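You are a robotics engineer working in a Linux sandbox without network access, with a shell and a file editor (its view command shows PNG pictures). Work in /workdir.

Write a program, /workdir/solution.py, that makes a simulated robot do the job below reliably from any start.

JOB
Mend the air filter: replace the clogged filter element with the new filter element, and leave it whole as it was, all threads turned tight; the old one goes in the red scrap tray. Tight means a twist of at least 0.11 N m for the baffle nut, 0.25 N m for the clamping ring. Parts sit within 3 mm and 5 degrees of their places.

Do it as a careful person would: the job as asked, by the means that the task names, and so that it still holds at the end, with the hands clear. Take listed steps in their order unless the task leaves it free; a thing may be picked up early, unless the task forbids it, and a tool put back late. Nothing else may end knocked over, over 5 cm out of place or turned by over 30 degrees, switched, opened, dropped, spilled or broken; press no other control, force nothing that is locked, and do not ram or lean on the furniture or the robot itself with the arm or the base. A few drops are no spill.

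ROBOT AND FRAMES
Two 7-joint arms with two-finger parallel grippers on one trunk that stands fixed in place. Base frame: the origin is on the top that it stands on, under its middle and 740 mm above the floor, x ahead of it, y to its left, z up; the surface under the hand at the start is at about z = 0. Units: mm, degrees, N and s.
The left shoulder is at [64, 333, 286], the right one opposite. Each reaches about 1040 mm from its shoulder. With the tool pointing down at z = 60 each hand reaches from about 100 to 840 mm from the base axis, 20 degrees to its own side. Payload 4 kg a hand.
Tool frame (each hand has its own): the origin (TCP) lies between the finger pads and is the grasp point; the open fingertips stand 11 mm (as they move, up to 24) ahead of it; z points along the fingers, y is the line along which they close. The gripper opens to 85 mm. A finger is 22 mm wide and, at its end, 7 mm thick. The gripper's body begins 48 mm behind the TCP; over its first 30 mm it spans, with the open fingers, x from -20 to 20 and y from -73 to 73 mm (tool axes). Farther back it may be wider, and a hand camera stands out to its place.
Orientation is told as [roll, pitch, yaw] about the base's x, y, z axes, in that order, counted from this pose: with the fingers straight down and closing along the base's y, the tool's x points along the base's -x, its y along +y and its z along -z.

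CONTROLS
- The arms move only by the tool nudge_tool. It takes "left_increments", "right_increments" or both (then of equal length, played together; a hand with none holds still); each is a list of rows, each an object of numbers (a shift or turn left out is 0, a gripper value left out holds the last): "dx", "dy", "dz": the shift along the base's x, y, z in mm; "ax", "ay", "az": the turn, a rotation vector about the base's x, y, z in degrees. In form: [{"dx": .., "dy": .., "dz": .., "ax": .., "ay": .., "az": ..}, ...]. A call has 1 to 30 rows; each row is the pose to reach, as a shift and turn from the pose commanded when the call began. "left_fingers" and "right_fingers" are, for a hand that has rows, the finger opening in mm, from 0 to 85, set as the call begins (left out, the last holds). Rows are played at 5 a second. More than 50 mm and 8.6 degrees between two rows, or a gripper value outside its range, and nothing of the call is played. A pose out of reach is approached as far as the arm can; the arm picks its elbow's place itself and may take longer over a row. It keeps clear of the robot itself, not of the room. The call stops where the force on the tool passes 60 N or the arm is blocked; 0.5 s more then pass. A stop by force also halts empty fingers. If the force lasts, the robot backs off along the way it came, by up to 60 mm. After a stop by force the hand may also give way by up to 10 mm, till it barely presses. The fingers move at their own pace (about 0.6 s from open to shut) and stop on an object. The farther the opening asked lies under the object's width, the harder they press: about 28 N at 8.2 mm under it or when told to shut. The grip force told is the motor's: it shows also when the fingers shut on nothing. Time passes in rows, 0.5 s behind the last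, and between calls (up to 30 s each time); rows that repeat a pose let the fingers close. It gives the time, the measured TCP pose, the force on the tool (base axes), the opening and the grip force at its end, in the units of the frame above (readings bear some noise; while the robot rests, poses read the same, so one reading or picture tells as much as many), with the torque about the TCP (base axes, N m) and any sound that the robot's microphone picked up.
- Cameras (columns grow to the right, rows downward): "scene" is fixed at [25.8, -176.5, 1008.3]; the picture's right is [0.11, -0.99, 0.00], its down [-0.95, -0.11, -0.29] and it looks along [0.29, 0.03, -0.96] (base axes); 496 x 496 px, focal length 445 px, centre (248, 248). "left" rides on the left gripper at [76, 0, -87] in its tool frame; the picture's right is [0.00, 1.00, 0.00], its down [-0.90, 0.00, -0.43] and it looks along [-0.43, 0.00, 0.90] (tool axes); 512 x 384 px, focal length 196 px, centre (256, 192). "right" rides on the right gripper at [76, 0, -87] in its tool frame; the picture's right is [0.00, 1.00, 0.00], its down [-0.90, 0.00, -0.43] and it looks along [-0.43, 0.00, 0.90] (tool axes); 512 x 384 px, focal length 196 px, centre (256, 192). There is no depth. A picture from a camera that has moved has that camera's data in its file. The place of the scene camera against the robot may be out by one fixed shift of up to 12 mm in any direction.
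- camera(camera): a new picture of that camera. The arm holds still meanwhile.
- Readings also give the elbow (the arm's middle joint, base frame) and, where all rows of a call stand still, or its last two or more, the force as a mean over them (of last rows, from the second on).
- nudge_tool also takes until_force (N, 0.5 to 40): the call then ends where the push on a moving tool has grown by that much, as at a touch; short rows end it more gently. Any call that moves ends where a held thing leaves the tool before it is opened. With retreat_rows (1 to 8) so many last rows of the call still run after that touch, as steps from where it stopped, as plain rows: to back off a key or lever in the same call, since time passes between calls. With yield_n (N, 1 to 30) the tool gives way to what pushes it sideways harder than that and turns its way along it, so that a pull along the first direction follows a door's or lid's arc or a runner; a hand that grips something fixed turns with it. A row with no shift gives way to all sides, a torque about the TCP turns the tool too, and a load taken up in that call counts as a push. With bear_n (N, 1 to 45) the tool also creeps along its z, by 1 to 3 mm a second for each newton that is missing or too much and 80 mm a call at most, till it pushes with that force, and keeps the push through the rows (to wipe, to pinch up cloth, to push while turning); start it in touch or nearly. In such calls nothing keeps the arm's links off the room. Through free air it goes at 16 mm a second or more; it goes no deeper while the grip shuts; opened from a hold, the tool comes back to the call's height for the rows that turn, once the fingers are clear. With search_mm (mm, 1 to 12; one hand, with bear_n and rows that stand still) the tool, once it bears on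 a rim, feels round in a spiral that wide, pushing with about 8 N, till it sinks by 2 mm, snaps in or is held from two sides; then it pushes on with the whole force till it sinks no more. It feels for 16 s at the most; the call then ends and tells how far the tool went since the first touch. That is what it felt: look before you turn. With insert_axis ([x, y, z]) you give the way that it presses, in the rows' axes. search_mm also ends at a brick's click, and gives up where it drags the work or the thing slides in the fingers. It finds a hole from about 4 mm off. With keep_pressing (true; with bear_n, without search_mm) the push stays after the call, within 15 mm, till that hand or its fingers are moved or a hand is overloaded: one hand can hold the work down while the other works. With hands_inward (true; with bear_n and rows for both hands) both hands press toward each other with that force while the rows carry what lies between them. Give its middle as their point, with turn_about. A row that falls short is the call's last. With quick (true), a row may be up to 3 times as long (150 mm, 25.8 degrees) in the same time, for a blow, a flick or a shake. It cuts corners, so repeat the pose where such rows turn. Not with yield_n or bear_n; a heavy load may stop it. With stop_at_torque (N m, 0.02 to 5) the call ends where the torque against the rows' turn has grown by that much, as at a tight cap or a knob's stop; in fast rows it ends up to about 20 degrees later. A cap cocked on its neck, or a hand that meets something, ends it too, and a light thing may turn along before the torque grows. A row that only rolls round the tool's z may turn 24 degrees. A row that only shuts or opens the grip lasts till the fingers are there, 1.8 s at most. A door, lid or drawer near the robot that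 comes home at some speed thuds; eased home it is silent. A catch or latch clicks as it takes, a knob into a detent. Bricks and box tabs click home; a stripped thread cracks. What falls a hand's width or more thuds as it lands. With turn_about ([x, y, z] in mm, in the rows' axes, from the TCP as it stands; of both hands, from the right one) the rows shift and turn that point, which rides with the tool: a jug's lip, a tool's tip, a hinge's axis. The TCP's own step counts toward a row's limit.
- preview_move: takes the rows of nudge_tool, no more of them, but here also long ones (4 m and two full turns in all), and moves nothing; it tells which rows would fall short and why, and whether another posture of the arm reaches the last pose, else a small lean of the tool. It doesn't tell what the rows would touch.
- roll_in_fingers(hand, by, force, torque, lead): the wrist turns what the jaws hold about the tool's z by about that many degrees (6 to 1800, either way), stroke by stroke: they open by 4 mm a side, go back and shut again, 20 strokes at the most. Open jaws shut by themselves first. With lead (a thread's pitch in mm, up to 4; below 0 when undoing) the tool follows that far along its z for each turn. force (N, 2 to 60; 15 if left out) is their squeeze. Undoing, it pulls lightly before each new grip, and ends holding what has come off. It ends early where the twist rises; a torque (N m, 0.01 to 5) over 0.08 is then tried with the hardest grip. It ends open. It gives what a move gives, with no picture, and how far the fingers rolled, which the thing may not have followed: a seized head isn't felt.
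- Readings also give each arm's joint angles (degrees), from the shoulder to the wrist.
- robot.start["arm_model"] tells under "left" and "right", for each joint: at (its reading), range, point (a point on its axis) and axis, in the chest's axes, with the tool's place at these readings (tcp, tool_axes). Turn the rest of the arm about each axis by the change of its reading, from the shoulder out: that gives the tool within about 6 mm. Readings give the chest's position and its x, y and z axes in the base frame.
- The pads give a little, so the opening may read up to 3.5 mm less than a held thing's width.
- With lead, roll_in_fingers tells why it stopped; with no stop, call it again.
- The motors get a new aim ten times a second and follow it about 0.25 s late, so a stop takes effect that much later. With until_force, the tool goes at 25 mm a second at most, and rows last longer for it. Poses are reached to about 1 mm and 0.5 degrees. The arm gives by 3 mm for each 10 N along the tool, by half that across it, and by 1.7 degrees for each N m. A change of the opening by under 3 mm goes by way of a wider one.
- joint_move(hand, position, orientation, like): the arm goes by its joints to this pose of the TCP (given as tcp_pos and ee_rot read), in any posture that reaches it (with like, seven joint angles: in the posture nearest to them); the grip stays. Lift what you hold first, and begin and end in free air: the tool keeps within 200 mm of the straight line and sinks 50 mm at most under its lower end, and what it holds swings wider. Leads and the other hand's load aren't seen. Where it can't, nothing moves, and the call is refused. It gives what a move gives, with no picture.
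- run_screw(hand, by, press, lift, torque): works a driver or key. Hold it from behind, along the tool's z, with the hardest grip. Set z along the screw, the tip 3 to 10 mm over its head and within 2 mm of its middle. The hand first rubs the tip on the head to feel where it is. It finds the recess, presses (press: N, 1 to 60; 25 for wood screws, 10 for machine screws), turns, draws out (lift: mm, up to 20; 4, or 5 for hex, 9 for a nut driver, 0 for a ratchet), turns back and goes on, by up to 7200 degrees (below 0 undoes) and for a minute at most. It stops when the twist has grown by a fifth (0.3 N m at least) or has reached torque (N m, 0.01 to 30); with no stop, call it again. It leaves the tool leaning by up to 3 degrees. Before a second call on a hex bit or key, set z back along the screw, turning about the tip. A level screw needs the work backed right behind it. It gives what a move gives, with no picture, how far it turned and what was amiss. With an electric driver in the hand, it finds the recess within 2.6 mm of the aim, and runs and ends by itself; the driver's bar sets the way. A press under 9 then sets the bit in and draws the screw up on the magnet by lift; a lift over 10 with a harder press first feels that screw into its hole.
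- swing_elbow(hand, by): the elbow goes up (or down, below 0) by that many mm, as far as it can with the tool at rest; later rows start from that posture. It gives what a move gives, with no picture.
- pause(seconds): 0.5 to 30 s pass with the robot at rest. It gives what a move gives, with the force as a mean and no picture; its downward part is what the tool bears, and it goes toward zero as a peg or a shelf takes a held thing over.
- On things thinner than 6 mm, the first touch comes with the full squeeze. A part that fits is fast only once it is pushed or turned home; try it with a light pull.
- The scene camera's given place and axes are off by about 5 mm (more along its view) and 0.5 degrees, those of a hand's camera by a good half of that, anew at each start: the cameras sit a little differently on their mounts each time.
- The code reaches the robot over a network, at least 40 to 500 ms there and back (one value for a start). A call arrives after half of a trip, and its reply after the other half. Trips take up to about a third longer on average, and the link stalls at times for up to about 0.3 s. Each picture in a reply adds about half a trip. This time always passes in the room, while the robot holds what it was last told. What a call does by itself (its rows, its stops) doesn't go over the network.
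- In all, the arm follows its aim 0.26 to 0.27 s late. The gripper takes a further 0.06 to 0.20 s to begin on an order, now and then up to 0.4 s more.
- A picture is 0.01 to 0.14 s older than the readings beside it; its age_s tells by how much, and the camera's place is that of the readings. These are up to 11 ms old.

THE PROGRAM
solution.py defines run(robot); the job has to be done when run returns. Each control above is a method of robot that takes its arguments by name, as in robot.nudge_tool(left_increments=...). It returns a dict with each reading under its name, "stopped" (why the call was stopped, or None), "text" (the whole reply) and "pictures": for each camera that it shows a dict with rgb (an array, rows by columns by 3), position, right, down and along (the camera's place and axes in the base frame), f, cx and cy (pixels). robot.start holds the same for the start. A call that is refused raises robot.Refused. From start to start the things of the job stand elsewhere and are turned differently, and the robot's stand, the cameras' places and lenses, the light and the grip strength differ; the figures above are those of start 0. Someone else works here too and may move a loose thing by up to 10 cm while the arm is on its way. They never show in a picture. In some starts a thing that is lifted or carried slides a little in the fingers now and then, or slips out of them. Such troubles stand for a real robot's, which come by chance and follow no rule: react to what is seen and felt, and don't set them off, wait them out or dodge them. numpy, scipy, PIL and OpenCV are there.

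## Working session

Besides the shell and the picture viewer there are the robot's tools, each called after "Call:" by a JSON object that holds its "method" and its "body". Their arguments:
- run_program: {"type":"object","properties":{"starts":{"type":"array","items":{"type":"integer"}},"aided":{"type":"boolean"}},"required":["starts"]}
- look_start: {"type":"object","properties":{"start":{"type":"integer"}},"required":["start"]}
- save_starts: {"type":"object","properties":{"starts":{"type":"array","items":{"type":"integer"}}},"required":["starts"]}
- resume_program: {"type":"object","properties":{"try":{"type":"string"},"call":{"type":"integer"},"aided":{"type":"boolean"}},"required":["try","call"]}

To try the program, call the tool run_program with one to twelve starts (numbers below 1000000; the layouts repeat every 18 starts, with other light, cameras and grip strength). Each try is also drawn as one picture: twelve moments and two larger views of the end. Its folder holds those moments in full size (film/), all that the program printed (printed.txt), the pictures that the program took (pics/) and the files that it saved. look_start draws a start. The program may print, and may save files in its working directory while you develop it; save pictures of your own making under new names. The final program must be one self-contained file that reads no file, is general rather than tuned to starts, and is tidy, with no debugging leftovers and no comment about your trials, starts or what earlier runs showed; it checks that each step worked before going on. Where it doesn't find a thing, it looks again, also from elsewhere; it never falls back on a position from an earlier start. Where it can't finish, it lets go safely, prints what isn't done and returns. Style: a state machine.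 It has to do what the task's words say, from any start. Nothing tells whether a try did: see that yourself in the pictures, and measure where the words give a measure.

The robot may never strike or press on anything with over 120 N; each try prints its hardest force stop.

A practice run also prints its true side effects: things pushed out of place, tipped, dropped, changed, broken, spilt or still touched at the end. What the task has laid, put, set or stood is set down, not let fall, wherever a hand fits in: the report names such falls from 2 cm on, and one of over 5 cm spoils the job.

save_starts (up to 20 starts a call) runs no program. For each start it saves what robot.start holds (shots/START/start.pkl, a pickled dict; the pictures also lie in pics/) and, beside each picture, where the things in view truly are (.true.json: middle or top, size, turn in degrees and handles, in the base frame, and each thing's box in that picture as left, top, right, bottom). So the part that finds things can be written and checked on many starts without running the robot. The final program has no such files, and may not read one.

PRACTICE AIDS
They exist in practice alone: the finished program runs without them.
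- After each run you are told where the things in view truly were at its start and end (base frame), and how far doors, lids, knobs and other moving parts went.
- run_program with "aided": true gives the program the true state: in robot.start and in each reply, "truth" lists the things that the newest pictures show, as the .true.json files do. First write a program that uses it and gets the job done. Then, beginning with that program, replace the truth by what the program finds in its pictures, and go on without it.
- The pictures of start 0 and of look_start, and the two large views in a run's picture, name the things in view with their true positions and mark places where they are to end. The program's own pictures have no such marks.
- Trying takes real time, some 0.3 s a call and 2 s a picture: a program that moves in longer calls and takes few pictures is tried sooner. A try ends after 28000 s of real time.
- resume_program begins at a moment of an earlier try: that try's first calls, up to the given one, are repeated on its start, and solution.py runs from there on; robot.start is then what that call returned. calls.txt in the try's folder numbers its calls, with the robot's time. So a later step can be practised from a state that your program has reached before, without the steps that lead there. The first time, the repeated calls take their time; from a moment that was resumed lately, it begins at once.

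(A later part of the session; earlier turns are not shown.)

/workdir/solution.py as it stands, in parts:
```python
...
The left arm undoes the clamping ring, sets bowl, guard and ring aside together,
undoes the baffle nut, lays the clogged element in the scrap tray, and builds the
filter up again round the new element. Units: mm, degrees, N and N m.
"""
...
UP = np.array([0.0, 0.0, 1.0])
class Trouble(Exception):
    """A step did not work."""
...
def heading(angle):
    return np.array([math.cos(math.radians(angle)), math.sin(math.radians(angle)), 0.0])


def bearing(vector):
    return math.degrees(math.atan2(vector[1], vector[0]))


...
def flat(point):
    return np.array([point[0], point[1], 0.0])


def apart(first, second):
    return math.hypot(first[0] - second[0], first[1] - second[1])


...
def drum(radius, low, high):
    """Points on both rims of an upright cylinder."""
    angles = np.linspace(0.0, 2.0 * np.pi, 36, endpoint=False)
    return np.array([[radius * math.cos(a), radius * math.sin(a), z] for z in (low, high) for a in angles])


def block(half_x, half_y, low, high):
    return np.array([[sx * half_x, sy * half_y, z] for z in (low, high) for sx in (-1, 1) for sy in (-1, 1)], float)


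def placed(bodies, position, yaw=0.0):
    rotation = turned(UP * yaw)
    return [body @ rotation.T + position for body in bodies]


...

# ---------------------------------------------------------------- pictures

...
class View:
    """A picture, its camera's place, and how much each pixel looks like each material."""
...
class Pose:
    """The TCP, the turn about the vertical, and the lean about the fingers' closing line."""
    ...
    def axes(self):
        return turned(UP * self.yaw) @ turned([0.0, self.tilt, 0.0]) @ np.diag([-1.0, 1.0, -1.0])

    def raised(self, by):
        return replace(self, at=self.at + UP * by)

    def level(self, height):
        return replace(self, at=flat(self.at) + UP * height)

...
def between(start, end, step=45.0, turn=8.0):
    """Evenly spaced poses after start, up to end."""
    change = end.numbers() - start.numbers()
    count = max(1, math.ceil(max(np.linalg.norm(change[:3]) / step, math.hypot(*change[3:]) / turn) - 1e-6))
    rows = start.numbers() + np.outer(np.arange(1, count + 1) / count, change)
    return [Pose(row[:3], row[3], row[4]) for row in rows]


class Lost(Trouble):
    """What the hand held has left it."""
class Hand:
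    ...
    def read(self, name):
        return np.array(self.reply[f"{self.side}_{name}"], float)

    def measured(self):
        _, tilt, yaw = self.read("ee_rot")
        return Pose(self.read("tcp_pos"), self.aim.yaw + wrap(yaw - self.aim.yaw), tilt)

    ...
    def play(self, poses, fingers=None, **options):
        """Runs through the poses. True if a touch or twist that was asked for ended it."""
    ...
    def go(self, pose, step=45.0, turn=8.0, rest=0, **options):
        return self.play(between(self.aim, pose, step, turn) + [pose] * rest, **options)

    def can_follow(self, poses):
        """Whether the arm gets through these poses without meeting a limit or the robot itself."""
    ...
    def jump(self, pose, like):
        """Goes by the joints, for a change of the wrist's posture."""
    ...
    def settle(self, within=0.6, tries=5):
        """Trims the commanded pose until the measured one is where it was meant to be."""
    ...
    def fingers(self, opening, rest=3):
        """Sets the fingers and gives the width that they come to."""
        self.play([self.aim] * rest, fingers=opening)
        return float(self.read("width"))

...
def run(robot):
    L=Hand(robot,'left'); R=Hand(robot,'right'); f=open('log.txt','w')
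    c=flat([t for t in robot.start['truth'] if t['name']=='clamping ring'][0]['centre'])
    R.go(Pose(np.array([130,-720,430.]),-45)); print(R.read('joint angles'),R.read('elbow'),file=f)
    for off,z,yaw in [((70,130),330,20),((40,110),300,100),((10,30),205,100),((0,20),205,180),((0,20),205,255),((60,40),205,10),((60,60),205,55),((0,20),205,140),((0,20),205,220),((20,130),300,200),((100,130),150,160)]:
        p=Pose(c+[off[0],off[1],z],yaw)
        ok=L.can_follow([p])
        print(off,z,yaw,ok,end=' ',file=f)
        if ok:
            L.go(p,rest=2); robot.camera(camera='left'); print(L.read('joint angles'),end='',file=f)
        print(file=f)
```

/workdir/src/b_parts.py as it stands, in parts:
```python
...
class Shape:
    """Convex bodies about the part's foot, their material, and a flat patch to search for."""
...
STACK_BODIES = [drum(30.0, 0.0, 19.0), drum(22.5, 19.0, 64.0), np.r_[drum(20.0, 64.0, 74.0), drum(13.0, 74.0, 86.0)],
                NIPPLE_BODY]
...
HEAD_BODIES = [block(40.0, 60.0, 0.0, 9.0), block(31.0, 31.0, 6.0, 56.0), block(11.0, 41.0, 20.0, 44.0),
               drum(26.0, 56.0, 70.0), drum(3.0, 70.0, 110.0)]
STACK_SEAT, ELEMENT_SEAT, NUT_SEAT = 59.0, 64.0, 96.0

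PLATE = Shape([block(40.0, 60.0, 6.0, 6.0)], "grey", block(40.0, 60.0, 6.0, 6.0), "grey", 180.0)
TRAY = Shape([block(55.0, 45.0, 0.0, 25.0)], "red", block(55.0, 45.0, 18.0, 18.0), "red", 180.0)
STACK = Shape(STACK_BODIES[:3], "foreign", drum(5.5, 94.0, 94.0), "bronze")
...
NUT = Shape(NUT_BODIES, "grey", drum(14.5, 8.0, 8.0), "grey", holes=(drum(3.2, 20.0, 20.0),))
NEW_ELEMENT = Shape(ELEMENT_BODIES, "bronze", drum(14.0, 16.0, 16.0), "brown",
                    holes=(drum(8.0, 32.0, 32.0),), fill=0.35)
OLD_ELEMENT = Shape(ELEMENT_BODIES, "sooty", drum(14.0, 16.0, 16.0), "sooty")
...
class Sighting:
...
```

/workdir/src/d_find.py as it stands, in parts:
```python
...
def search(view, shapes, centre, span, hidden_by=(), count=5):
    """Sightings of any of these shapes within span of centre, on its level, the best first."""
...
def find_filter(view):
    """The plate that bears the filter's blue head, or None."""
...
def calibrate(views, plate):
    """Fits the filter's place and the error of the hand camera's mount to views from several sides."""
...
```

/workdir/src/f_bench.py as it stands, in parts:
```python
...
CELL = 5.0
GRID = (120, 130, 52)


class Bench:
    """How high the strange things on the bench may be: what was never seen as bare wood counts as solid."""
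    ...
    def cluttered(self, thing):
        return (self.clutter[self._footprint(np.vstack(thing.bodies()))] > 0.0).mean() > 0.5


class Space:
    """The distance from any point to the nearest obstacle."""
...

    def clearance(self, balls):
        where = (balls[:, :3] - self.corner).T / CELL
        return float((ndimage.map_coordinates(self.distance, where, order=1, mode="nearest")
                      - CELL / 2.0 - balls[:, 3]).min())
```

View /tmp/m.png

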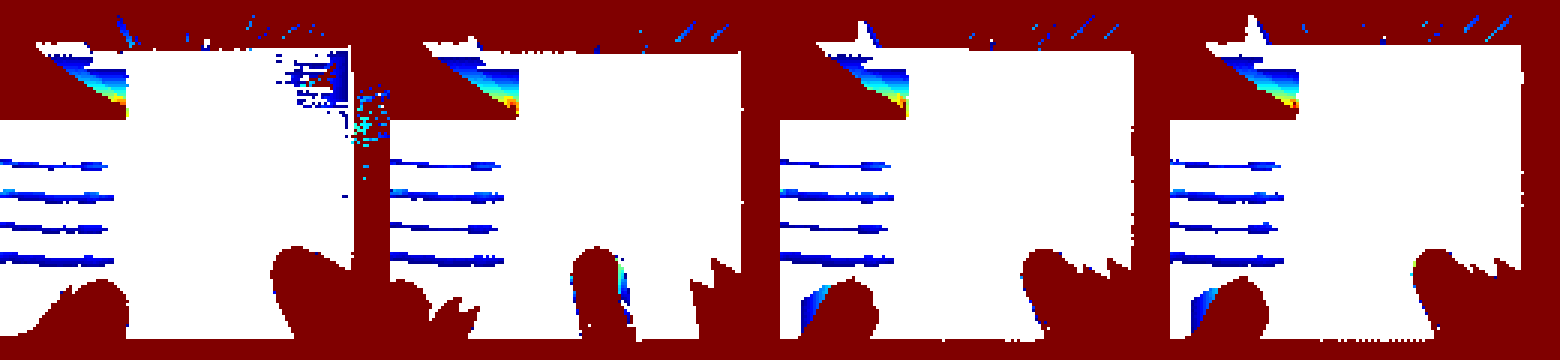

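```bash
cd /workdir && python3 - <<'E'
s=open('/workdir/src/b_parts.py').read()
s=s.replace("STACK_SEAT, ELEMENT_SEAT, NUT_SEAT = 59.0, 64.0, 96.0","STACK_SEAT, ELEMENT_SEAT, NUT_SEAT = 60.0, 64.0, 96.0")
s=s.replace('Shape([block(55.0, 45.0, 0.0, 25.0)], "red"','Shape([block(54.0, 44.0, 0.0, 25.0)], "red"')
s=s.replace('''PLATE = Shape(''','''TRAY_WALLS = [block(2.0, 45.0, 0.0, 25.0) + [side * 53.0, 0.0, 0.0] for side in (-1, 1)] + \\
             [block(55.0, 2.0, 0.0, 25.0) + [0.0, side * 43.0, 0.0] for side in (-1, 1)]
TRAY_FLOOR = 4.0

PLATE = Shape(''')
s+='''@dataclass(eq=False)
class Part:
    """A part that gets handled: how it is held, and where it is now."""
    name: str
    shape: Shape
    seat: float         # height of its foot when it is on the filter
    pad: float          # height over its foot at which the middle of the pads takes it
    width: float        # what the fingers read on it
    opening: float      # how far they open to pass over it
    lift: float         # how far it has to rise from its seat to be off the filter
    place: str = "filter"
    seen: Sighting = None

    @property
    def radius(self):
        return float(max(np.abs(body[:, 0]).max() for body in self.shape.bodies))

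    @property
    def height(self):
        return float(max(body[:, 2].max() for body in self.shape.bodies))


'''
open('/workdir/src/b_parts.py','w').write(s)
s=open('/workdir/src/f_bench.py').read()
old=s[s.index("    def clearance("):]
new='''    def gaps(self, balls):
        """The free room round each ball, given as rows of x, y, z and radius."""
        where = (balls[:, :3] - self.corner).T / CELL
        return ndimage.map_coordinates(self.distance, where, order=1, mode="nearest") - CELL / 2.0 - balls[:, 3]

    def crowding(self, balls):
        return float((np.maximum(0.0, 16.0 - self.gaps(balls)) ** 2).sum() / 16.0)


def hand_balls(pose, opening):
    """Fingers, knuckles, wrist and camera as balls."""
    half = opening / 2.0
    balls = [[80.0, 0.0, -97.0, 30.0], [0.0, 0.0, -105.0, 42.0], [0.0, 0.0, -150.0, 44.0],
             [0.0, 0.0, -210.0, 48.0], [0.0, 0.0, -270.0, 48.0]]
    for side in (-1.0, 1.0):
        balls += [[0.0, side * (half + 15.0), -26.0, 14.0], [0.0, side * (half / 2.0 + 32.0), -56.0, 22.0]]
        balls += [[x, side * (half + 3.5), z, 5.0] for x in (-6.0, 6.0) for z in (18.0, 0.0)]
    balls = np.array(balls)
    return np.c_[balls[:, :3] @ pose.axes().T + pose.at, balls[:, 3]]


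def holding(part, foot, yaw, tilt=0.0):
    """The pose in which the hand holds a part that stands at foot."""
    lean = math.radians(abs(tilt))
    corner = PAD_HALF * (math.cos(lean) + math.sin(lean) - 1.0)
    pads = Pose(foot + UP * (part.pad + corner), yaw, tilt)
    return replace(pads, at=pads.at - PAD_AHEAD * pads.axes()[:, 2])


def foot_of(part, pose):
    """Where a part held in this pose has its foot."""
    return pose.at - holding(part, np.zeros(3), pose.yaw, pose.tilt).at


def load_balls(part, pose):
    """The underside of a held part, with room for it to slide down."""
    rim = np.array([heading(angle) * (part.radius - 5.0) for angle in range(0, 360, 60)] + [np.zeros(3)])
    return np.c_[rim + foot_of(part, pose), np.full(len(rim), 5.0)]


'''
s=s.replace(old,new).replace("GRID = (120, 130, 52)\n","GRID = (120, 130, 52)\nPAD_AHEAD, PAD_HALF = 12.0, 11.0\n")
open('/workdir/src/f_bench.py','w').write(s)
E
cat > src/g_work.py <<'E'
# ---------------------------------------------------------------- looking, carrying and setting down

WRIST_BEHIND, ARM_REACH = 309.5, 727.0
TILTS = (0.0, 8.0, -8.0, 16.0, -16.0, 24.0, -24.0, 32.0, -32.0)
HOVER = 46.0
SURE = 0.55


class Worker:
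    """The left hand and what it knows of the bench."""

    def __init__(self, robot):
        self.robot = robot
        self.hand, self.other = Hand(robot, "left"), Hand(robot, "right")
        self.mount = np.zeros(6)
        self.plate = self.tray = self.bench = None
        self.held, self.off_centre = None, 0.0
        self.stack = Part("bowl with its guard and ring", STACK, STACK_SEAT, 75.0, 39.8, 62.0, 70.0)
        self.nut = Part("baffle nut", NUT, NUT_SEAT, 18.5, 22.6, 42.0, 30.0)
        self.old = Part("clogged element", OLD_ELEMENT, ELEMENT_SEAT, 23.0, 25.6, 44.0, 62.0)
        self.new = Part("new element", NEW_ELEMENT, ELEMENT_SEAT, 23.0, 25.6, 44.0, 62.0, place="bench")
        self.parts = (self.stack, self.nut, self.old, self.new)

    # -- what is where

    def seat(self, part):
        return self.plate.at + UP * part.seat

    def put(self, part, place, foot=None):
        part.place = place
        if foot is not None:
            part.seen = Sighting(part.shape, np.array(foot))

    def things(self, without=()):
        """The bodies of the filter and of the parts that stand about."""
        bodies = placed(HEAD_BODIES, self.plate.at, self.plate.yaw)
        for part in self.parts:
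            if part not in without and part.place in ("filter", "bench", "tray") and part.seen:
                bodies += placed(STACK_BODIES, part.seen.at) if part.seen.shape is STACK else part.seen.bodies()
        return bodies

    def space(self, without=()):
        bodies = self.things(without) + placed([drum(68.0, 0.0, 400.0)], flat(self.other.shoulder))
        if self.tray:
            bodies += placed(TRAY_WALLS, self.tray.at, self.tray.yaw)
        return Space(self.bench, bodies)

    # -- choosing poses and ways

    def facing(self, point):
        """The yaw at which the wrist is in the middle of its range, for work at this point."""
        return bearing(self.hand.shoulder - point)

    def yaws(self, point):
        return self.facing(point) + np.arange(-150.0, 151.0, 15.0)

    def in_reach(self, pose):
        return np.linalg.norm(pose.at - WRIST_BEHIND * pose.axes()[:, 2] - self.hand.shoulder) < ARM_REACH

    def balls(self, pose):
        if self.held:
            return np.r_[hand_balls(pose, self.held.width), load_balls(self.held, pose)]
        return hand_balls(pose, self.hand.opening)

    def ways(self, start, goal, space):
        """Ways up, across and down to goal, as lists of poses with their cost, the best first."""
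        middle = self.plate.at + 100.0 * heading(self.facing(self.plate.at) - 30.0)
        found = []
        for height in np.arange(min(start.at[2], goal.at[2]), max(260.0, start.at[2] + 1.0), 15.0):
            ends = [pose.level(max(height, pose.at[2])) for pose in (start, goal)]
            for index, pose in enumerate((start, goal)):
                while not self.in_reach(ends[index]) and ends[index].at[2] > pose.at[2] + 5.0:
                    ends[index] = ends[index].raised(-5.0)
            hub = [replace(pose, at=middle + UP * height) for pose in (start, goal)]
            for extra, corners in ((0.0, ends), (25.0, [ends[0], *hub, ends[1]])):
                line = [pose for pair in zip(corners, corners[1:]) for pose in between(*pair, 15.0, 12.0)]
                if all(self.in_reach(pose) for pose in line[:-1]):
                    cost = 4.0 * max(space.crowding(self.balls(pose)) for pose in line) + extra + 0.05 * height
                    found.append((cost, corners + [goal]))
        return [way for _, way in sorted(found, key=lambda entry: entry[0])]

    def way_to(self, goal, space, then=()):
        """The best way to goal that the arm can follow, and from there through the poses in then."""
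        ways = self.ways(self.hand.aim, goal, space)
        direct, roundabout = ([way for way in ways if len(way) == size][:1] for size in (3, 5))
        for way in sorted(direct + roundabout, key=lambda way: [id(other) for other in ways].index(id(way))):
            if self.hand.can_follow(way + list(then)):
                return way
        return None

    def follow(self, way):
        corners = [self.hand.aim] + way
        step = 30.0 if self.held else 45.0
        self.hand.play([pose for pair in zip(corners, corners[1:]) for pose in between(*pair, step)] + [way[-1]])
        self.check_held()

    def travel(self, goal):
        way = self.way_to(goal, self.space())
        if way is None:
            raise Trouble("the arm finds no clear way")
        self.follow(way)

    def stances(self, part, foot, tilt, space, rise, yaws=None):
        """Poses for holding a part at foot with this lean, with their cost, the best first."""
        found = []
        for yaw in self.yaws(foot) if yaws is None else yaws:
            pose = holding(part, foot, yaw, tilt)
            if self.in_reach(pose) and self.in_reach(pose.raised(rise)):
                cost = sum(space.crowding(hand_balls(pose.raised(up), part.opening)) for up in (0.0, rise))
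                found.append((cost + 0.015 * abs(yaw - self.hand.aim.yaw), pose))
        return sorted(found, key=lambda entry: entry[0])

    def rise_for(self, part, foot):
        return part.lift if apart(foot, self.plate.at) < 1.0 else HOVER

    def grasps(self, part, targets, tilts=TILTS):
        """Ways to take a part that also let it be put at one of the targets, the best first."""
        space, foot, found = self.space(without=(part,)), part.seen.at, []
        for tilt in tilts:
            takes = self.stances(part, foot, tilt, space, self.rise_for(part, foot))
            puts = [entry for target in targets
                    for entry in self.stances(part, target, tilt, space, self.rise_for(part, target))[:1]]
            if puts:
                least = min(cost for cost, _ in puts)
                found += [(cost + least + 0.6 * abs(tilt), pose) for cost, pose in takes[:4]]
        return [pose for _, pose in sorted(found, key=lambda entry: entry[0])]

    def free_spots(self, part):
        """Bare places on the bench near the filter with room for the hand, the best first."""
        space = self.space(without=(part,))
        ticks = np.arange(-230.0, 231.0, 10.0)
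        spots = np.array([self.plate.at + [x, y, 0.0] for x in ticks for y in ticks])
        room = space.gaps(np.c_[spots, np.full(len(spots), part.radius)])
        merit = np.minimum(room, 60.0) - 0.12 * np.linalg.norm(spots - self.plate.at, axis=1)
        found = []
        for index in np.argsort(-merit):
            if room[index] > 10.0 and all(apart(spots[index], spot) > 35.0 for _, spot in found):
                stances = self.stances(part, spots[index], 0.0, space, self.stack.lift + STACK_SEAT)
                if stances:
                    found.append((stances[0][0] - merit[index], spots[index]))
            if len(found) == 8:
                break
        if not found:
            raise Trouble(f"there is no room to set the {part.name} down")
        return [spot for _, spot in sorted(found, key=lambda entry: entry[0])]

    # -- looking

    def look(self):
        self.hand.reply = reply = self.robot.camera(camera="left")
        return View(reply["pictures"]["left"], 0.0 if self.held else float(self.hand.read("width")), self.mount)

    def views_of(self, point):
        """Pictures of a point's surroundings, each from another side."""
        space, used = self.space(), []
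        for _ in range(5):
            found = []
            for yaw in self.yaws(point)[::2]:
                for back in (0.0, 55.0, 110.0):
                    for height in (150.0, 205.0):
                        pose = Pose(flat(point) + back * heading(yaw) + UP * height, yaw,
                                    self.hand.aim.tilt if self.held else 0.0)
                        if not self.in_reach(pose):
                            continue
                        eye = pose.at + pose.axes() @ [76.0, 0.0, -87.0]
                        sight = np.linspace(point + UP * 20.0, eye, 12)[3:]
                        cost = 4.0 * space.crowding(self.balls(pose)) + space.crowding(np.c_[sight, np.full(9, 8.0)])
                        cost += 0.02 * (np.linalg.norm(pose.at - self.hand.aim.at) + abs(yaw - self.hand.aim.yaw))
                        cost += 0.05 * abs(back - 55.0) + sum(max(0.0, 70.0 - abs(yaw - old)) for old in used)
                        found.append((cost, pose))
            for _, pose in sorted(found, key=lambda entry: entry[0])[:8]:
                way = self.way_to(pose, space)
                if way:
                    self.follow(way)
                    used.append(pose.yaw)
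                    yield self.look()
                    break

    def spot(self, view, part, near, span):
        """The part, if this picture shows it on the bench near a place."""
        for found in search(view, [part.shape], flat(near), span, self.things(without=(part,))):
            if found.score > SURE and not self.bench.cluttered(found):
                return found
        return None

    def locate(self, part):
        """Finds a part that was last on the bench, looking from other sides as long as it isn't seen."""
        near = part.seen.at
        for view in self.views_of(near):
            found = self.spot(view, part, near, 130.0) or self.spot(view, part, self.plate.at, 260.0)
            if found:
                part.seen = found
                return
        raise Trouble(f"the {part.name} is not to be seen")

    def spot_tray(self, view, near, span):
        found = search(view, [TRAY], flat(near), span, self.things(without=(self.held,)), count=2)
        return found[0] if found and found[0].score > SURE else None

    def locate_tray(self):
        near = (self.tray or self.plate).at
        for view in self.views_of(near):
            found = self.spot_tray(view, near, 260.0)
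            if found:
                self.tray = found
                return
        raise Trouble("the scrap tray is not to be seen")

    # -- taking and leaving

    def check_held(self):
        if self.held and self.hand.read("width") < self.held.width - 5.0:
            raise Lost(f"the {self.held.name} slipped out of the fingers")

    def go_over(self, part, targets, tilts):
        """Brings the open hand over a part, and gives the pose for taking it."""
        self.hand.fingers(part.opening, rest=1)
        space, rise = self.space(), self.rise_for(part, part.seen.at)
        for pose in self.grasps(part, targets, tilts)[:14]:
            way = self.way_to(pose.raised(HOVER), space, then=[pose, pose.raised(rise)])
            if way:
                self.follow(way)
                return pose
        raise Trouble(f"the hand cannot get at the {part.name}")

    def close_on(self, part, pose):
        """Goes down round a part and grips it."""
        self.hand.settle()
        if self.hand.go(pose, step=5.0, rest=1, until_force=6.0):
            raise Trouble(f"the fingers met something on their way down to the {part.name}")
        self.hand.settle()
        if abs(self.hand.fingers(part.width - 12.0) - part.width) > 3.0:
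            raise Trouble(f"the fingers did not close on the {part.name}")
        self.off_centre = float((part.seen.at - foot_of(part, self.hand.measured())) @ heading(pose.yaw))

    def take_from_bench(self, part, targets, tilts=TILTS):
        """Picks a part up; a last look from close by shows whether it still is where it was seen."""
        for _ in range(5):
            self.locate(part)
            pose = self.go_over(part, targets, tilts)
            found = self.spot(self.look(), part, part.seen.at, 25.0)
            if found and apart(found.at, part.seen.at) < 5.0:
                part.seen = found
                pose = holding(part, found.at, pose.yaw, pose.tilt)
                self.hand.go(pose.raised(HOVER), rest=1)
                self.close_on(part, pose)
                self.lift(part, HOVER)
                return
            part.seen = self.spot(self.look(), part, part.seen.at, 130.0) or part.seen
        raise Trouble(f"the {part.name} does not stay where it is seen")

    def lift(self, part, rise):
        """Raises a gripped part, gently at first in case it is still fast."""
        start = self.hand.aim
        self.held, before = part, part.place
        self.put(part, "hand")
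        if self.hand.go(start.raised(10.0), step=2.5, until_force=10.0):
            self.hand.go(start, rest=1)
            self.held = None
            self.put(part, before)
            raise Trouble(f"the {part.name} does not come away")
        self.hand.go(start.raised(rise), step=10.0, rest=1)
        self.check_held()

    def bring_over(self, targets, yaws=None):
        """Carries the held part to above the first target that suits, and gives the pose for leaving it."""
        part, space = self.held, self.space()
        options = [(cost + 4.0 * rank, pose, target) for rank, target in enumerate(targets) for cost, pose in
                   self.stances(part, target, self.hand.aim.tilt, space, self.rise_for(part, target), yaws)[:4]]
        for _, pose, target in sorted(options, key=lambda entry: entry[0])[:14]:
            pose = replace(pose, at=pose.at - self.off_centre * heading(pose.yaw))
            rise = self.rise_for(part, target)
            way = self.way_to(pose.raised(rise), space, then=[pose])
            if way:
                self.follow(way)
                return pose, target
        raise Trouble(f"the arm finds no way to carry the {part.name}")

    def lower(self, pose, early=14.0):
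        """Lowers the held part until it bears, and tells how far over the pose that was."""
        self.hand.settle()
        if not self.hand.go(pose.raised(early), step=5.0, until_force=4.0):
            if not self.hand.go(pose.raised(-8.0), step=1.5, until_force=3.0):
                raise Trouble(f"nothing bears the {self.held.name}")
        self.check_held()
        return float(self.hand.read("tcp_pos")[2] - pose.at[2])

    def let_go(self, place, foot):
        part, self.held = self.held, None
        self.put(part, place, foot)
        self.hand.fingers(part.opening)
        self.hand.go(holding(part, foot, self.hand.aim.yaw, self.hand.aim.tilt).raised(HOVER), step=10.0, rest=2)

    def park(self):
        """Sets the held part down on a bare place of the bench, and sees that it stands."""
        part = self.held
        spots = self.free_spots(part)
        while spots:
            pose, spot = self.bring_over(spots)
            if self.lower(pose) < 13.0:
                self.let_go("bench", spot)
                if not self.spot(self.look(), part, spot, 25.0):
                    self.locate(part)
                return
            self.hand.go(pose.raised(HOVER + 25.0), step=10.0)
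            spots = [other for other in spots if apart(other, spot) > 50.0]
        raise Trouble(f"there is no room to set the {part.name} down")


E
cat > src/h_job.py <<'E'
# ---------------------------------------------------------------- the job

RING_TILT, RING_HEIGHT, RING_WIDTH, RING_PITCH = 62.0, 78.0, 59.0, 2.0
RING_STROKE = (-63.0, 2.0)
NUT_STROKE, NUT_PITCH = (15.0, 155.0), 1.0
RING_TIGHT, RING_AIM = 0.25, 0.55
NUT_TIGHT, NUT_AIM = 0.11, 0.18
SIDE_POSTURE = (50.0, -8.0, 122.0, 41.0, -60.0, 5.0)
ATTEMPTS = 4


class Job(Worker):
    """The state machine. Each state does one step, checks it, and names the next."""

    def __init__(self, robot):
        super().__init__(robot)
        self.upright_posture = None
        self.ring_rise = self.nut_rise = 0.0

    def run(self):
        state, failures = self.survey, {}
        while state:
            try:
                state = state()
            except (Trouble, self.robot.Refused) as trouble:
                failures[state.__name__] = failures.get(state.__name__, 0) + 1
                print(f"{state.__name__}: {trouble}")
                self.make_safe(trouble)
                if failures[state.__name__] >= ATTEMPTS:
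                    state = self.give_up

    def make_safe(self, trouble):
        raise trouble

    def give_up(self):
        return None

    # -- survey

    def survey(self):
        self.other.go(Pose(self.other.shoulder + [70.0, -390.0, 145.0], -45.0))
        plate = self.sight_filter()
        facing, views = self.facing(plate.at), []
        for near, ahead, height, turn in ((130.0, 70.0, 330.0, -83.0), (110.0, 40.0, 300.0, 0.0),
                                          (30.0, 0.0, 205.0, 0.0), (20.0, 0.0, 205.0, 77.0),
                                          (20.0, 0.0, 205.0, 152.0), (130.0, 10.0, 300.0, 110.0),
                                          (150.0, 170.0, 330.0, 75.0)):
            pose = Pose(plate.at + near * heading(facing) + ahead * heading(facing - 90.0) + UP * height, facing + turn)
            if self.hand.can_follow([pose]):
                self.hand.go(pose, rest=2, fingers=85.0)
                views.append(self.look())
        if len(views) < 4:
            raise Trouble("the hand cannot look at the filter from enough sides")
        plate = next(filter(None, map(find_filter, views)), None)
        if plate is None:
            raise Trouble("the filter is not to be seen from close by")
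        self.plate, self.mount = calibrate(views, plate)
        for part in (self.stack, self.nut, self.old):
            self.put(part, "filter", self.seat(part))
        best = [max((found for view in views for found in search(view, [shape], self.plate.at, 260.0, self.things())),
                    key=lambda found: found.score, default=None) for shape in (TRAY, NEW_ELEMENT)]
        self.tray, self.new.seen = (found if found and found.score > SURE else None for found in best)
        self.bench = Bench(self.plate, views, [body for found in (self.tray, self.new.seen) if found
                                               for body in found.bodies()])
        if self.tray is None:
            self.locate_tray()
        if self.new.seen is None:
            raise Trouble("the new element is not to be seen")
        return self.undo_ring

    def sight_filter(self):
        """The filter's rough place, from the fixed camera or else from the hand's as it goes along the bench."""
        plate = find_filter(View(self.robot.camera(camera="scene")["pictures"]["scene"]))
        for y in (-120.0, 60.0, 240.0):
            for yaw in (90.0, 0.0):
                pose = Pose(np.array([300.0, y, 350.0]), yaw)
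                if plate is None and self.hand.can_follow([pose]):
                    self.hand.go(pose, rest=1)
                    plate = find_filter(self.look())
        if plate is None:
            raise Trouble("the filter is not to be seen")
        return plate

    # -- the clamping ring, which the hand takes from the side

    def at_ring(self, turn, back=5.0, up=0.0):
        yaw = self.facing(self.plate.at) + turn
        return Pose(self.plate.at + back * heading(yaw) + UP * (RING_HEIGHT + self.ring_rise + up), yaw, RING_TILT)

    def over_filter(self):
        facing = self.facing(self.plate.at)
        return Pose(self.plate.at + 60.0 * heading(facing) + UP * 230.0, facing - 15.0)

    def reach_for_ring(self):
        self.travel(self.over_filter())
        self.hand.fingers(85.0, rest=1)
        self.upright_posture = self.hand.read("joint angles")
        entry = self.at_ring(-23.0, 90.0, 125.0)
        wrist = entry.at - WRIST_BEHIND * entry.axes()[:, 2]
        self.hand.jump(entry, (-bearing(wrist - self.hand.shoulder),) + SIDE_POSTURE)
        self.hand.go(self.at_ring(-23.0, 70.0, 32.0), step=30.0, rest=1)
        self.hand.settle(1.0)
        if self.hand.go(self.at_ring(-23.0), step=5.0, rest=1, until_force=8.0):
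            raise Trouble("the fingers met something on their way to the ring")
        self.hand.settle(1.0)

    def leave_ring(self):
        self.hand.fingers(80.0)
        if apart(self.hand.aim.at, self.plate.at) < 20.0:
            self.swing_round_ring(-23.0)
        self.hand.go(self.at_ring(-23.0, 70.0, 32.0), step=20.0, fingers=85.0)
        self.hand.go(self.at_ring(-23.0, 90.0, 150.0))
        self.hand.jump(self.over_filter(), self.upright_posture)
        self.upright_posture = None

    def swing_round_ring(self, turn, step=7.5, up=0.0, **options):
        start = self.hand.aim.yaw - self.facing(self.plate.at)
        turns = np.linspace(start, turn, max(1, math.ceil(abs(turn - start) / step)) + 1)[1:]
        return self.hand.play([self.at_ring(value, up=up) for value in np.r_[turns, turn]], **options)

    def grip_ring(self, turn):
        self.hand.fingers(75.0, rest=2)
        self.swing_round_ring(turn)
        if abs(self.hand.fingers(RING_WIDTH - 10.0) - RING_WIDTH) > 3.5:
            raise Trouble("the fingers did not close on the ring")

    def is_fast(self, pull=5.0):
        """Whether what the fingers grip holds against a light pull upward."""
        start = self.hand.aim
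        self.hand.go(start, rest=1)
        fast = self.hand.go(start.raised(pull), step=1.0, rest=2, until_force=6.0)
        self.hand.go(start, step=3.0, rest=1)
        return fast

    def undo_ring(self):
        self.reach_for_ring()
        low, high = RING_STROKE
        for _ in range(30):
            self.grip_ring(low)
            self.ring_rise = min(6.5, self.ring_rise + RING_PITCH * (high - low) / 360.0)
            self.swing_round_ring(high, step=6.0)
            if self.ring_rise > 4.5 and not self.is_fast():
                self.leave_ring()
                return self.remove_stack
        raise Trouble("the ring does not come off its thread")

    def tighten_ring(self):
        self.reach_for_ring()
        low, high = RING_STROKE
        for _ in range(30):
            self.grip_ring(high)
            self.ring_rise = max(0.0, self.ring_rise - RING_PITCH * (high - low) / 360.0)
            if self.swing_round_ring(low, step=5.0, up=-0.4, stop_at_torque=0.25) and self.ring_rise < 3.0:
                if self.draw_ring_tight():
                    break
        else:
            raise Trouble("the ring does not come tight")
        self.leave_ring()
        return self.finish

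    def draw_ring_tight(self):
        """Turns on in small steps while the twist grows. False if the ring only was stiff for a moment."""
        low, high = RING_STROKE
        self.grip_ring((low + high) / 2.0)
        zero, twist = self.hand.twist(self.plate.at), 0.0
        for turn in np.arange((low + high) / 2.0, low, -2.5)[1:]:
            self.swing_round_ring(turn)
            twist = zero - self.hand.twist(self.plate.at, 3)
            if abs(twist) > RING_AIM:
                break
        print("ring twist", twist, zero)
        return abs(twist) > 1.5 * RING_TIGHT

    # -- the baffle nut, which the hand takes from above

    def at_nut(self, turn, up=0.0):
        foot = self.seat(self.nut) + UP * (self.nut_rise + up)
        return holding(self.nut, foot, self.facing(self.plate.at) + turn)

    def grip_nut(self, turn):
        self.hand.fingers(36.0, rest=1)
        self.hand.go(self.at_nut(turn), turn=20.0, rest=1)
        self.hand.settle(0.9, tries=2)
        if abs(self.hand.fingers(self.nut.width - 12.0) - self.nut.width) > 3.0:
            raise Trouble("the fingers did not close on the baffle nut")

    def remove_nut(self):
        low, high = NUT_STROKE
        self.hand.fingers(self.nut.opening, rest=1)
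        self.travel(self.at_nut(low, HOVER))
        self.close_on(self.nut, self.at_nut(low))
        for _ in range(26):
            self.nut_rise = min(6.5, self.nut_rise + NUT_PITCH * (high - low) / 360.0)
            self.hand.go(self.at_nut(high), turn=15.0, rest=1)
            if self.nut_rise > 4.5 and not self.is_fast():
                break
            self.grip_nut(low)
        else:
            raise Trouble("the baffle nut does not come off its thread")
        self.off_centre = 0.0
        self.lift(self.nut, self.nut.lift - self.nut_rise)
        self.park()
        return self.scrap_old

    def start_nut(self):
        low, high = NUT_STROKE
        self.take_from_bench(self.nut, [self.seat(self.nut)], tilts=(0.0,))
        pose, _ = self.bring_over([self.seat(self.nut)], yaws=[self.facing(self.plate.at) + high])
        over = self.lower(pose.raised(self.nut_rise), early=16.0)
        print("nut over", over)
        start = self.hand.aim
        self.hand.go(replace(start.raised(-1.2), yaw=start.yaw - (high - low)), turn=10.0, rest=1)
        self.nut_rise -= NUT_PITCH * (high - low) / 360.0
        if not self.is_fast():
            raise Trouble("the baffle nut does not take the thread")
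        self.held = None
        self.put(self.nut, "filter", self.seat(self.nut))
        return self.tighten_nut

    def tighten_nut(self):
        low, high = NUT_STROKE
        for _ in range(26):
            self.grip_nut(high)
            self.nut_rise = max(0.0, self.nut_rise - NUT_PITCH * (high - low) / 360.0)
            if self.hand.go(self.at_nut(low, -0.4), turn=10.0, rest=1, stop_at_torque=0.1) and self.nut_rise < 2.5:
                if self.draw_nut_tight():
                    break
        else:
            raise Trouble("the baffle nut does not come tight")
        self.hand.fingers(self.nut.opening)
        self.hand.go(self.hand.aim.raised(HOVER), step=15.0)
        return self.fit_stack

    def draw_nut_tight(self):
        low, high = NUT_STROKE
        middle = (low + high) / 2.0
        self.grip_nut(middle)
        zero, twists = self.hand.twist(self.plate.at, 10), []
        for turn in np.arange(middle, middle - 45.0, -3.0)[1:]:
            self.hand.go(self.at_nut(turn), rest=1)
            twists.append(self.hand.twist(self.plate.at) - zero)
            if twists[-1] > NUT_AIM:
                break
        print("nut twist", np.round(twists, 2), zero)
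        return np.mean(twists[-2:]) > 1.2 * NUT_TIGHT

    # -- the parts that are only lifted and set down

    def take_from_filter(self, part, targets):
        self.close_on(part, self.go_over(part, targets, TILTS))
        self.lift(part, part.lift)

    def remove_stack(self):
        self.take_from_filter(self.stack, self.free_spots(self.stack)[:3])
        self.park()
        return self.remove_nut

    def tray_spots(self):
        towards = heading(self.facing(self.tray.at))
        return [self.tray.at + UP * TRAY_FLOOR + shift * towards for shift in (0.0, 12.0)]

    def scrap_old(self):
        self.locate_tray()
        self.take_from_filter(self.old, self.tray_spots())
        for _ in range(5):
            pose, spot = self.bring_over(self.tray_spots())
            found = self.spot_tray(self.look(), self.tray.at, 130.0)
            if found and apart(found.at, self.tray.at) < 7.0:
                break
            self.locate_tray()
        else:
            raise Trouble("the scrap tray does not stay where it is seen")
        if self.lower(pose) > 13.0:
            raise Trouble("the clogged element does not reach the tray's floor")
        self.let_go("tray", spot)
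        return self.fit_new

    def fit_new(self):
        self.take_from_bench(self.new, [self.seat(self.new)])
        pose, seat = self.bring_over([self.seat(self.new)])
        if self.lower(pose) > 13.0:
            raise Trouble("the new element does not go down to its seat")
        self.let_go("filter", seat)
        print("new", fit(self.look(), self.new.seen))
        return self.start_nut

    def fit_stack(self):
        self.take_from_bench(self.stack, [self.seat(self.stack)])
        pose, seat = self.bring_over([self.seat(self.stack)])
        print("stack over", self.lower(pose, early=22.0))
        self.let_go("filter", seat)
        self.look()
        return self.tighten_ring

    def finish(self):
        self.look()
        return None


E
cat > src/z_run.py <<'E'
def run(robot):
    Job(robot).run()
E
cat > dev/foot.py <<'E'


# ---- dev logging
_run = run
def run(robot):
    import sys, traceback, time, builtins
    log = open('log.txt', 'w')
    last = {}
    class Proxy:
        start = robot.start; Refused = robot.Refused; n = 0
        def __getattr__(self, name):
            def call(**kw):
                who = [f.name for f in traceback.extract_stack()[:-1] if f.name not in ('run', '_nudge', 'play', 'go', '<module>', 'call', '<lambda>')]
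                who = '>'.join(who[-4:]); t = time.time(); Proxy.n += 1
                try: r = getattr(robot, name)(**kw)
                except Exception as e:
                    print(Proxy.n, who, name, 'REFUSED', e, file=log, flush=True); raise
                if name == 'preview_move':
                    if 'short' in r['text']: print(Proxy.n, who, 'preview', r['text'][:170], file=log, flush=True)
                    return r
                ch = []
                for x in r.get('truth', []):
                    if 'centre' in x and any(k in x['name'] for k in ('filter', 'nut', 'ring', 'guard', 'scrap')):
                        v = [*x['centre'], x['yaw'], x['tilt']]
                        if last.get(x['name']) != v: ch.append(x['name'].split()[0][:4] + x['name'].split()[-1][:4] + str([int(a) for a in v]).replace(' ', '')); last[x['name']] = v
                ex = [l[:130] for l in r['text'].split('\n') if not l.startswith(('left_', 'right', 'chest', 'time_s', 'left joints'))]
                print(Proxy.n, r['time_s'], who, r['left_tcp_pos'], r['left_ee_rot'], 'w', r['left_width'], 'F', r['left_force'], 'Tz', r['left_ft_torque'][2], *ch, *(ex if name != 'camera' else ['PIC']), file=log, flush=True)
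                return r
            return call
    globals()['print'] = lambda *a, **k: (builtins.print(*a, **k), None if 'file' in k else builtins.print('##', *a, file=log, flush=True))
    _run(Proxy())
E
cat > dev/build.sh <<'E'
#!/bin/bash
cd /workdir
if [ "$1" = final ]; then cat src/*.py > solution.py; else cat src/*.py ${1:-} dev/foot.py > solution.py; fi
python3 -c "import ast;ast.parse(open('/workdir/solution.py').read())" && wc -l solution.py
E
chmod +x dev/build.sh; dev/build.sh
```

```text
1269 solution.py
```

Call:
{"method": "run_program", "body": {"starts": [0], "aided": true}}

```text
start 0: the program crashed; ended at 3 s after 2 calls; force stops 0; side effects: none; picture: runs/017_start0/film.png
truly, at the start (base frame, mm): new filter element middle [288.0, -291.0, 16.0], turned 36.0 degrees; filter bowl middle [200.0, -250.0, 111.0], turned -90.0 degrees; bowl guard middle [200.0, -250.0, 97.0], turned -90.0 degrees; baffle nut middle [200.0, -250.0, 106.0], turned -90.0 degrees; clamping ring middle [200.0, -250.0, 68.0], turned -90.0 degrees; red scrap tray top [260.0, -385.0, 4.0], turned -90.0 degrees; scrap tray middle [260.0, -385.0, 13.0], turned -90.0 degrees; leaflet middle [509.0, -246.0, 133.0], turned -93.0 degrees
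truly, at the end (base frame, mm): new filter element middle [288.0, -291.0, 16.0], turned 36.0 degrees; filter bowl middle [200.0, -250.0, 111.0], turned -90.0 degrees; bowl guard middle [200.0, -250.0, 97.0], turned -90.0 degrees; baffle nut middle [200.0, -250.0, 106.0], turned -90.0 degrees; clamping ring middle [200.0, -250.0, 68.0], turned -90.0 degrees; red scrap tray top [260.0, -385.0, 4.0], turned -90.0 degrees; leaflet middle [509.0, -246.0, 133.0], turned -93.0 degrees
Traceback (most recent call last):
  File "solution.py", line 1269, in run
    _run(Proxy())
    ~~~~^^^^^^^^^
  File "solution.py", line 1238, in run
    Job(robot).run()
    ~~~~~~~~~~~~~~^^
  File "solution.py", line 961, in run
    state = state()
  File "solution.py", line 979, in survey
    plate = self.sight_filter()
  File "solution.py", line 1010, in sight_filter
    plate = find_filter(View(self.robot.camera(camera="scene")["pictures"]["scene"]))
                             ~~~~~~~~~~~~~~~~~^^^^^^^^^^^^^^^^
  File "solution.py", line 1265, in call
    print(Proxy.n, r['time_s'], who, r['left_tcp_pos'], r['left_ee_rot'], 'w', r['left_width'], 'F', r['left_force'], 'Tz', r['left_ft_torque'][2], *ch, *(ex if name != 'camera' else ['PIC']), file=log, flush=True)
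                   ~^^^^^^^^^^
KeyError: 'time_s'
```

```bash
cd /workdir && python3 - <<'E'
s=open('src/g_work.py').read()
s=s.replace("""        self.hand.reply = reply = self.robot.camera(camera="left")
        return View(reply["pictures"]["left"], 0.0""","""        picture = self.robot.camera(camera="left")["pictures"]["left"]
        return View(picture, 0.0""")
open('src/g_work.py','w').write(s)
s=open('dev/foot.py').read()
s=s.replace("""                ex = [l""","""                if name == 'camera':
                    print(Proxy.n, who, 'PIC', *ch, file=log, flush=True); return r
                ex = [l""")
open('dev/foot.py','w').write(s)
E
dev/build.sh
```

```text
1271 solution.py
```

Call:
{"method": "run_program", "body": {"starts": [0], "aided": true}}

```text
start 0: the program crashed; ended at 539 s after 306 calls; force stops 0; side effects: none; picture: runs/018_start0/film.png
truly, at the start (base frame, mm): new filter element middle [288.0, -291.0, 16.0], turned 36.0 degrees; filter bowl middle [200.0, -250.0, 111.0], turned -90.0 degrees; bowl guard middle [200.0, -250.0, 97.0], turned -90.0 degrees; baffle nut middle [200.0, -250.0, 106.0], turned -90.0 degrees; clamping ring middle [200.0, -250.0, 68.0], turned -90.0 degrees; red scrap tray top [260.0, -385.0, 4.0], turned -90.0 degrees; scrap tray middle [260.0, -385.0, 13.0], turned -90.0 degrees; leaflet middle [509.0, -246.0, 133.0], turned -93.0 degrees
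truly, at the end (base frame, mm): new filter element middle [199.0, -250.0, 80.0], turned 34.0 degrees; filter bowl middle [70.0, -170.0, 51.0], turned -42.0 degrees; bowl guard middle [70.0, -169.0, 37.0], turned -44.0 degrees; baffle nut middle [243.0, -132.0, 10.0], turned 103.0 degrees; clamping ring middle [70.0, -169.0, 10.0], turned -31.0 degrees; clogged filter element middle [260.0, -383.0, 20.0], turned 47.0 degrees; red scrap tray top [260.0, -385.0, 4.0], turned -90.0 degrees; blue tube plug middle [189.0, -53.0, 7.0], turned -90.0 degrees; black tube plug middle [241.0, -44.0, 7.0], turned -90.0 degrees; black tube plug middle [137.0, -41.0, 7.0], turned -90.0 degrees; scrap tray middle [260.0, -385.0, 13.0], turned -90.0 degrees; blue tube plug middle [85.0, -51.0, 7.0], turned -90.0 degrees; leaflet middle [509.0, -246.0, 133.0], turned -93.0 degrees
2e+00,  3.20000000e+01],
       [-7.51754097e+00, -2.73616115e+00,  3.20000000e+01],
       [-6.92820323e+00, -4.00000000e+00,  3.20000000e+01],
       [-6.12835554e+00, -5.14230088e+00,  3.20000000e+01],
       [-5.14230088e+00, -6.12835554e+00,  3.20000000e+01],
       [-4.00000000e+00, -6.92820323e+00,  3.20000000e+01],
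       [-2.73616115e+00, -7.51754097e+00,  3.20000000e+01],
       [-1.38918542e+00, -7.87846202e+00,  3.20000000e+01],
       [-1.46957616e-15, -8.00000000e+00,  3.20000000e+01],
       [ 1.38918542e+00, -7.87846202e+00,  3.20000000e+01],
       [ 2.73616115e+00, -7.51754097e+00,  3.20000000e+01],
       [ 4.00000000e+00, -6.92820323e+00,  3.20000000e+01],
       [ 5.14230088e+00, -6.12835554e+00,  3.20000000e+01],
       [ 6.12835554e+00, -5.14230088e+00,  3.20000000e+01],
       [ 6.92820323e+00, -4.00000000e+00,  3.20000000e+01],
       [ 7.51754097e+00, -2.73616115e+00,  3.20000000e+01],
       [ 7.87846202e+00, -1.38918542e+00,  3.20000000e+01]]),), fill=0.35), at=array([ 199.7346728 , -248.72391154,   64.        ]), yaw=0.0, score=0.6478438817308962)
start_nut: the part slipped out of the fingers
Traceback (most recent call last):
  File "solution.py", line 1271, in run
    _run(Proxy())
    ~~~~^^^^^^^^^
  File "solution.py", line 1238, in run
    Job(robot).run()
    ~~~~~~~~~~~~~~^^
  File "solution.py", line 965, in run
    self.make_safe(trouble)
    ~~~~~~~~~~~~~~^^^^^^^^^
  File "solution.py", line 970, in make_safe
    raise trouble
  File "solution.py", line 961, in run
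    state = state()
  File "solution.py", line 1145, in start_nut
    pose, _ = self.bring_over([self.seat(self.nut)], yaws=[self.facing(self.plate.at) + high])
              ~~~~~~~~~~~~~~~^^^^^^^^^^^^^^^^^^^^^^^^^^^^^^^^^^^^^^^^^^^^^^^^^^^^^^^^^^^^^^^^^
  File "solution.py", line 903, in bring_over
    self.follow(way)
    ~~~~~~~~~~~^^^^^
  File "solution.py", line 722, in follow
    self.hand.play([pose for pair in zip(corners, corners[1:]) for pose in between(*pair, step)] + [way[-1]])
    ~~~~~~~~~~~~~~^^^^^^^^^^^^^^^^^^^^^^^^^^^^^^^^^^^^^^^^^^^^^^^^^^^^^^^^^^^^^^^^^^^^^^^^^^^^^^^^^^^^^^^^^^^
  File "solution.py", line 468, in play
    raise Lost("the part slipped out of the fingers")
<run_path>.Lost: the part slipped out of the fingers
```

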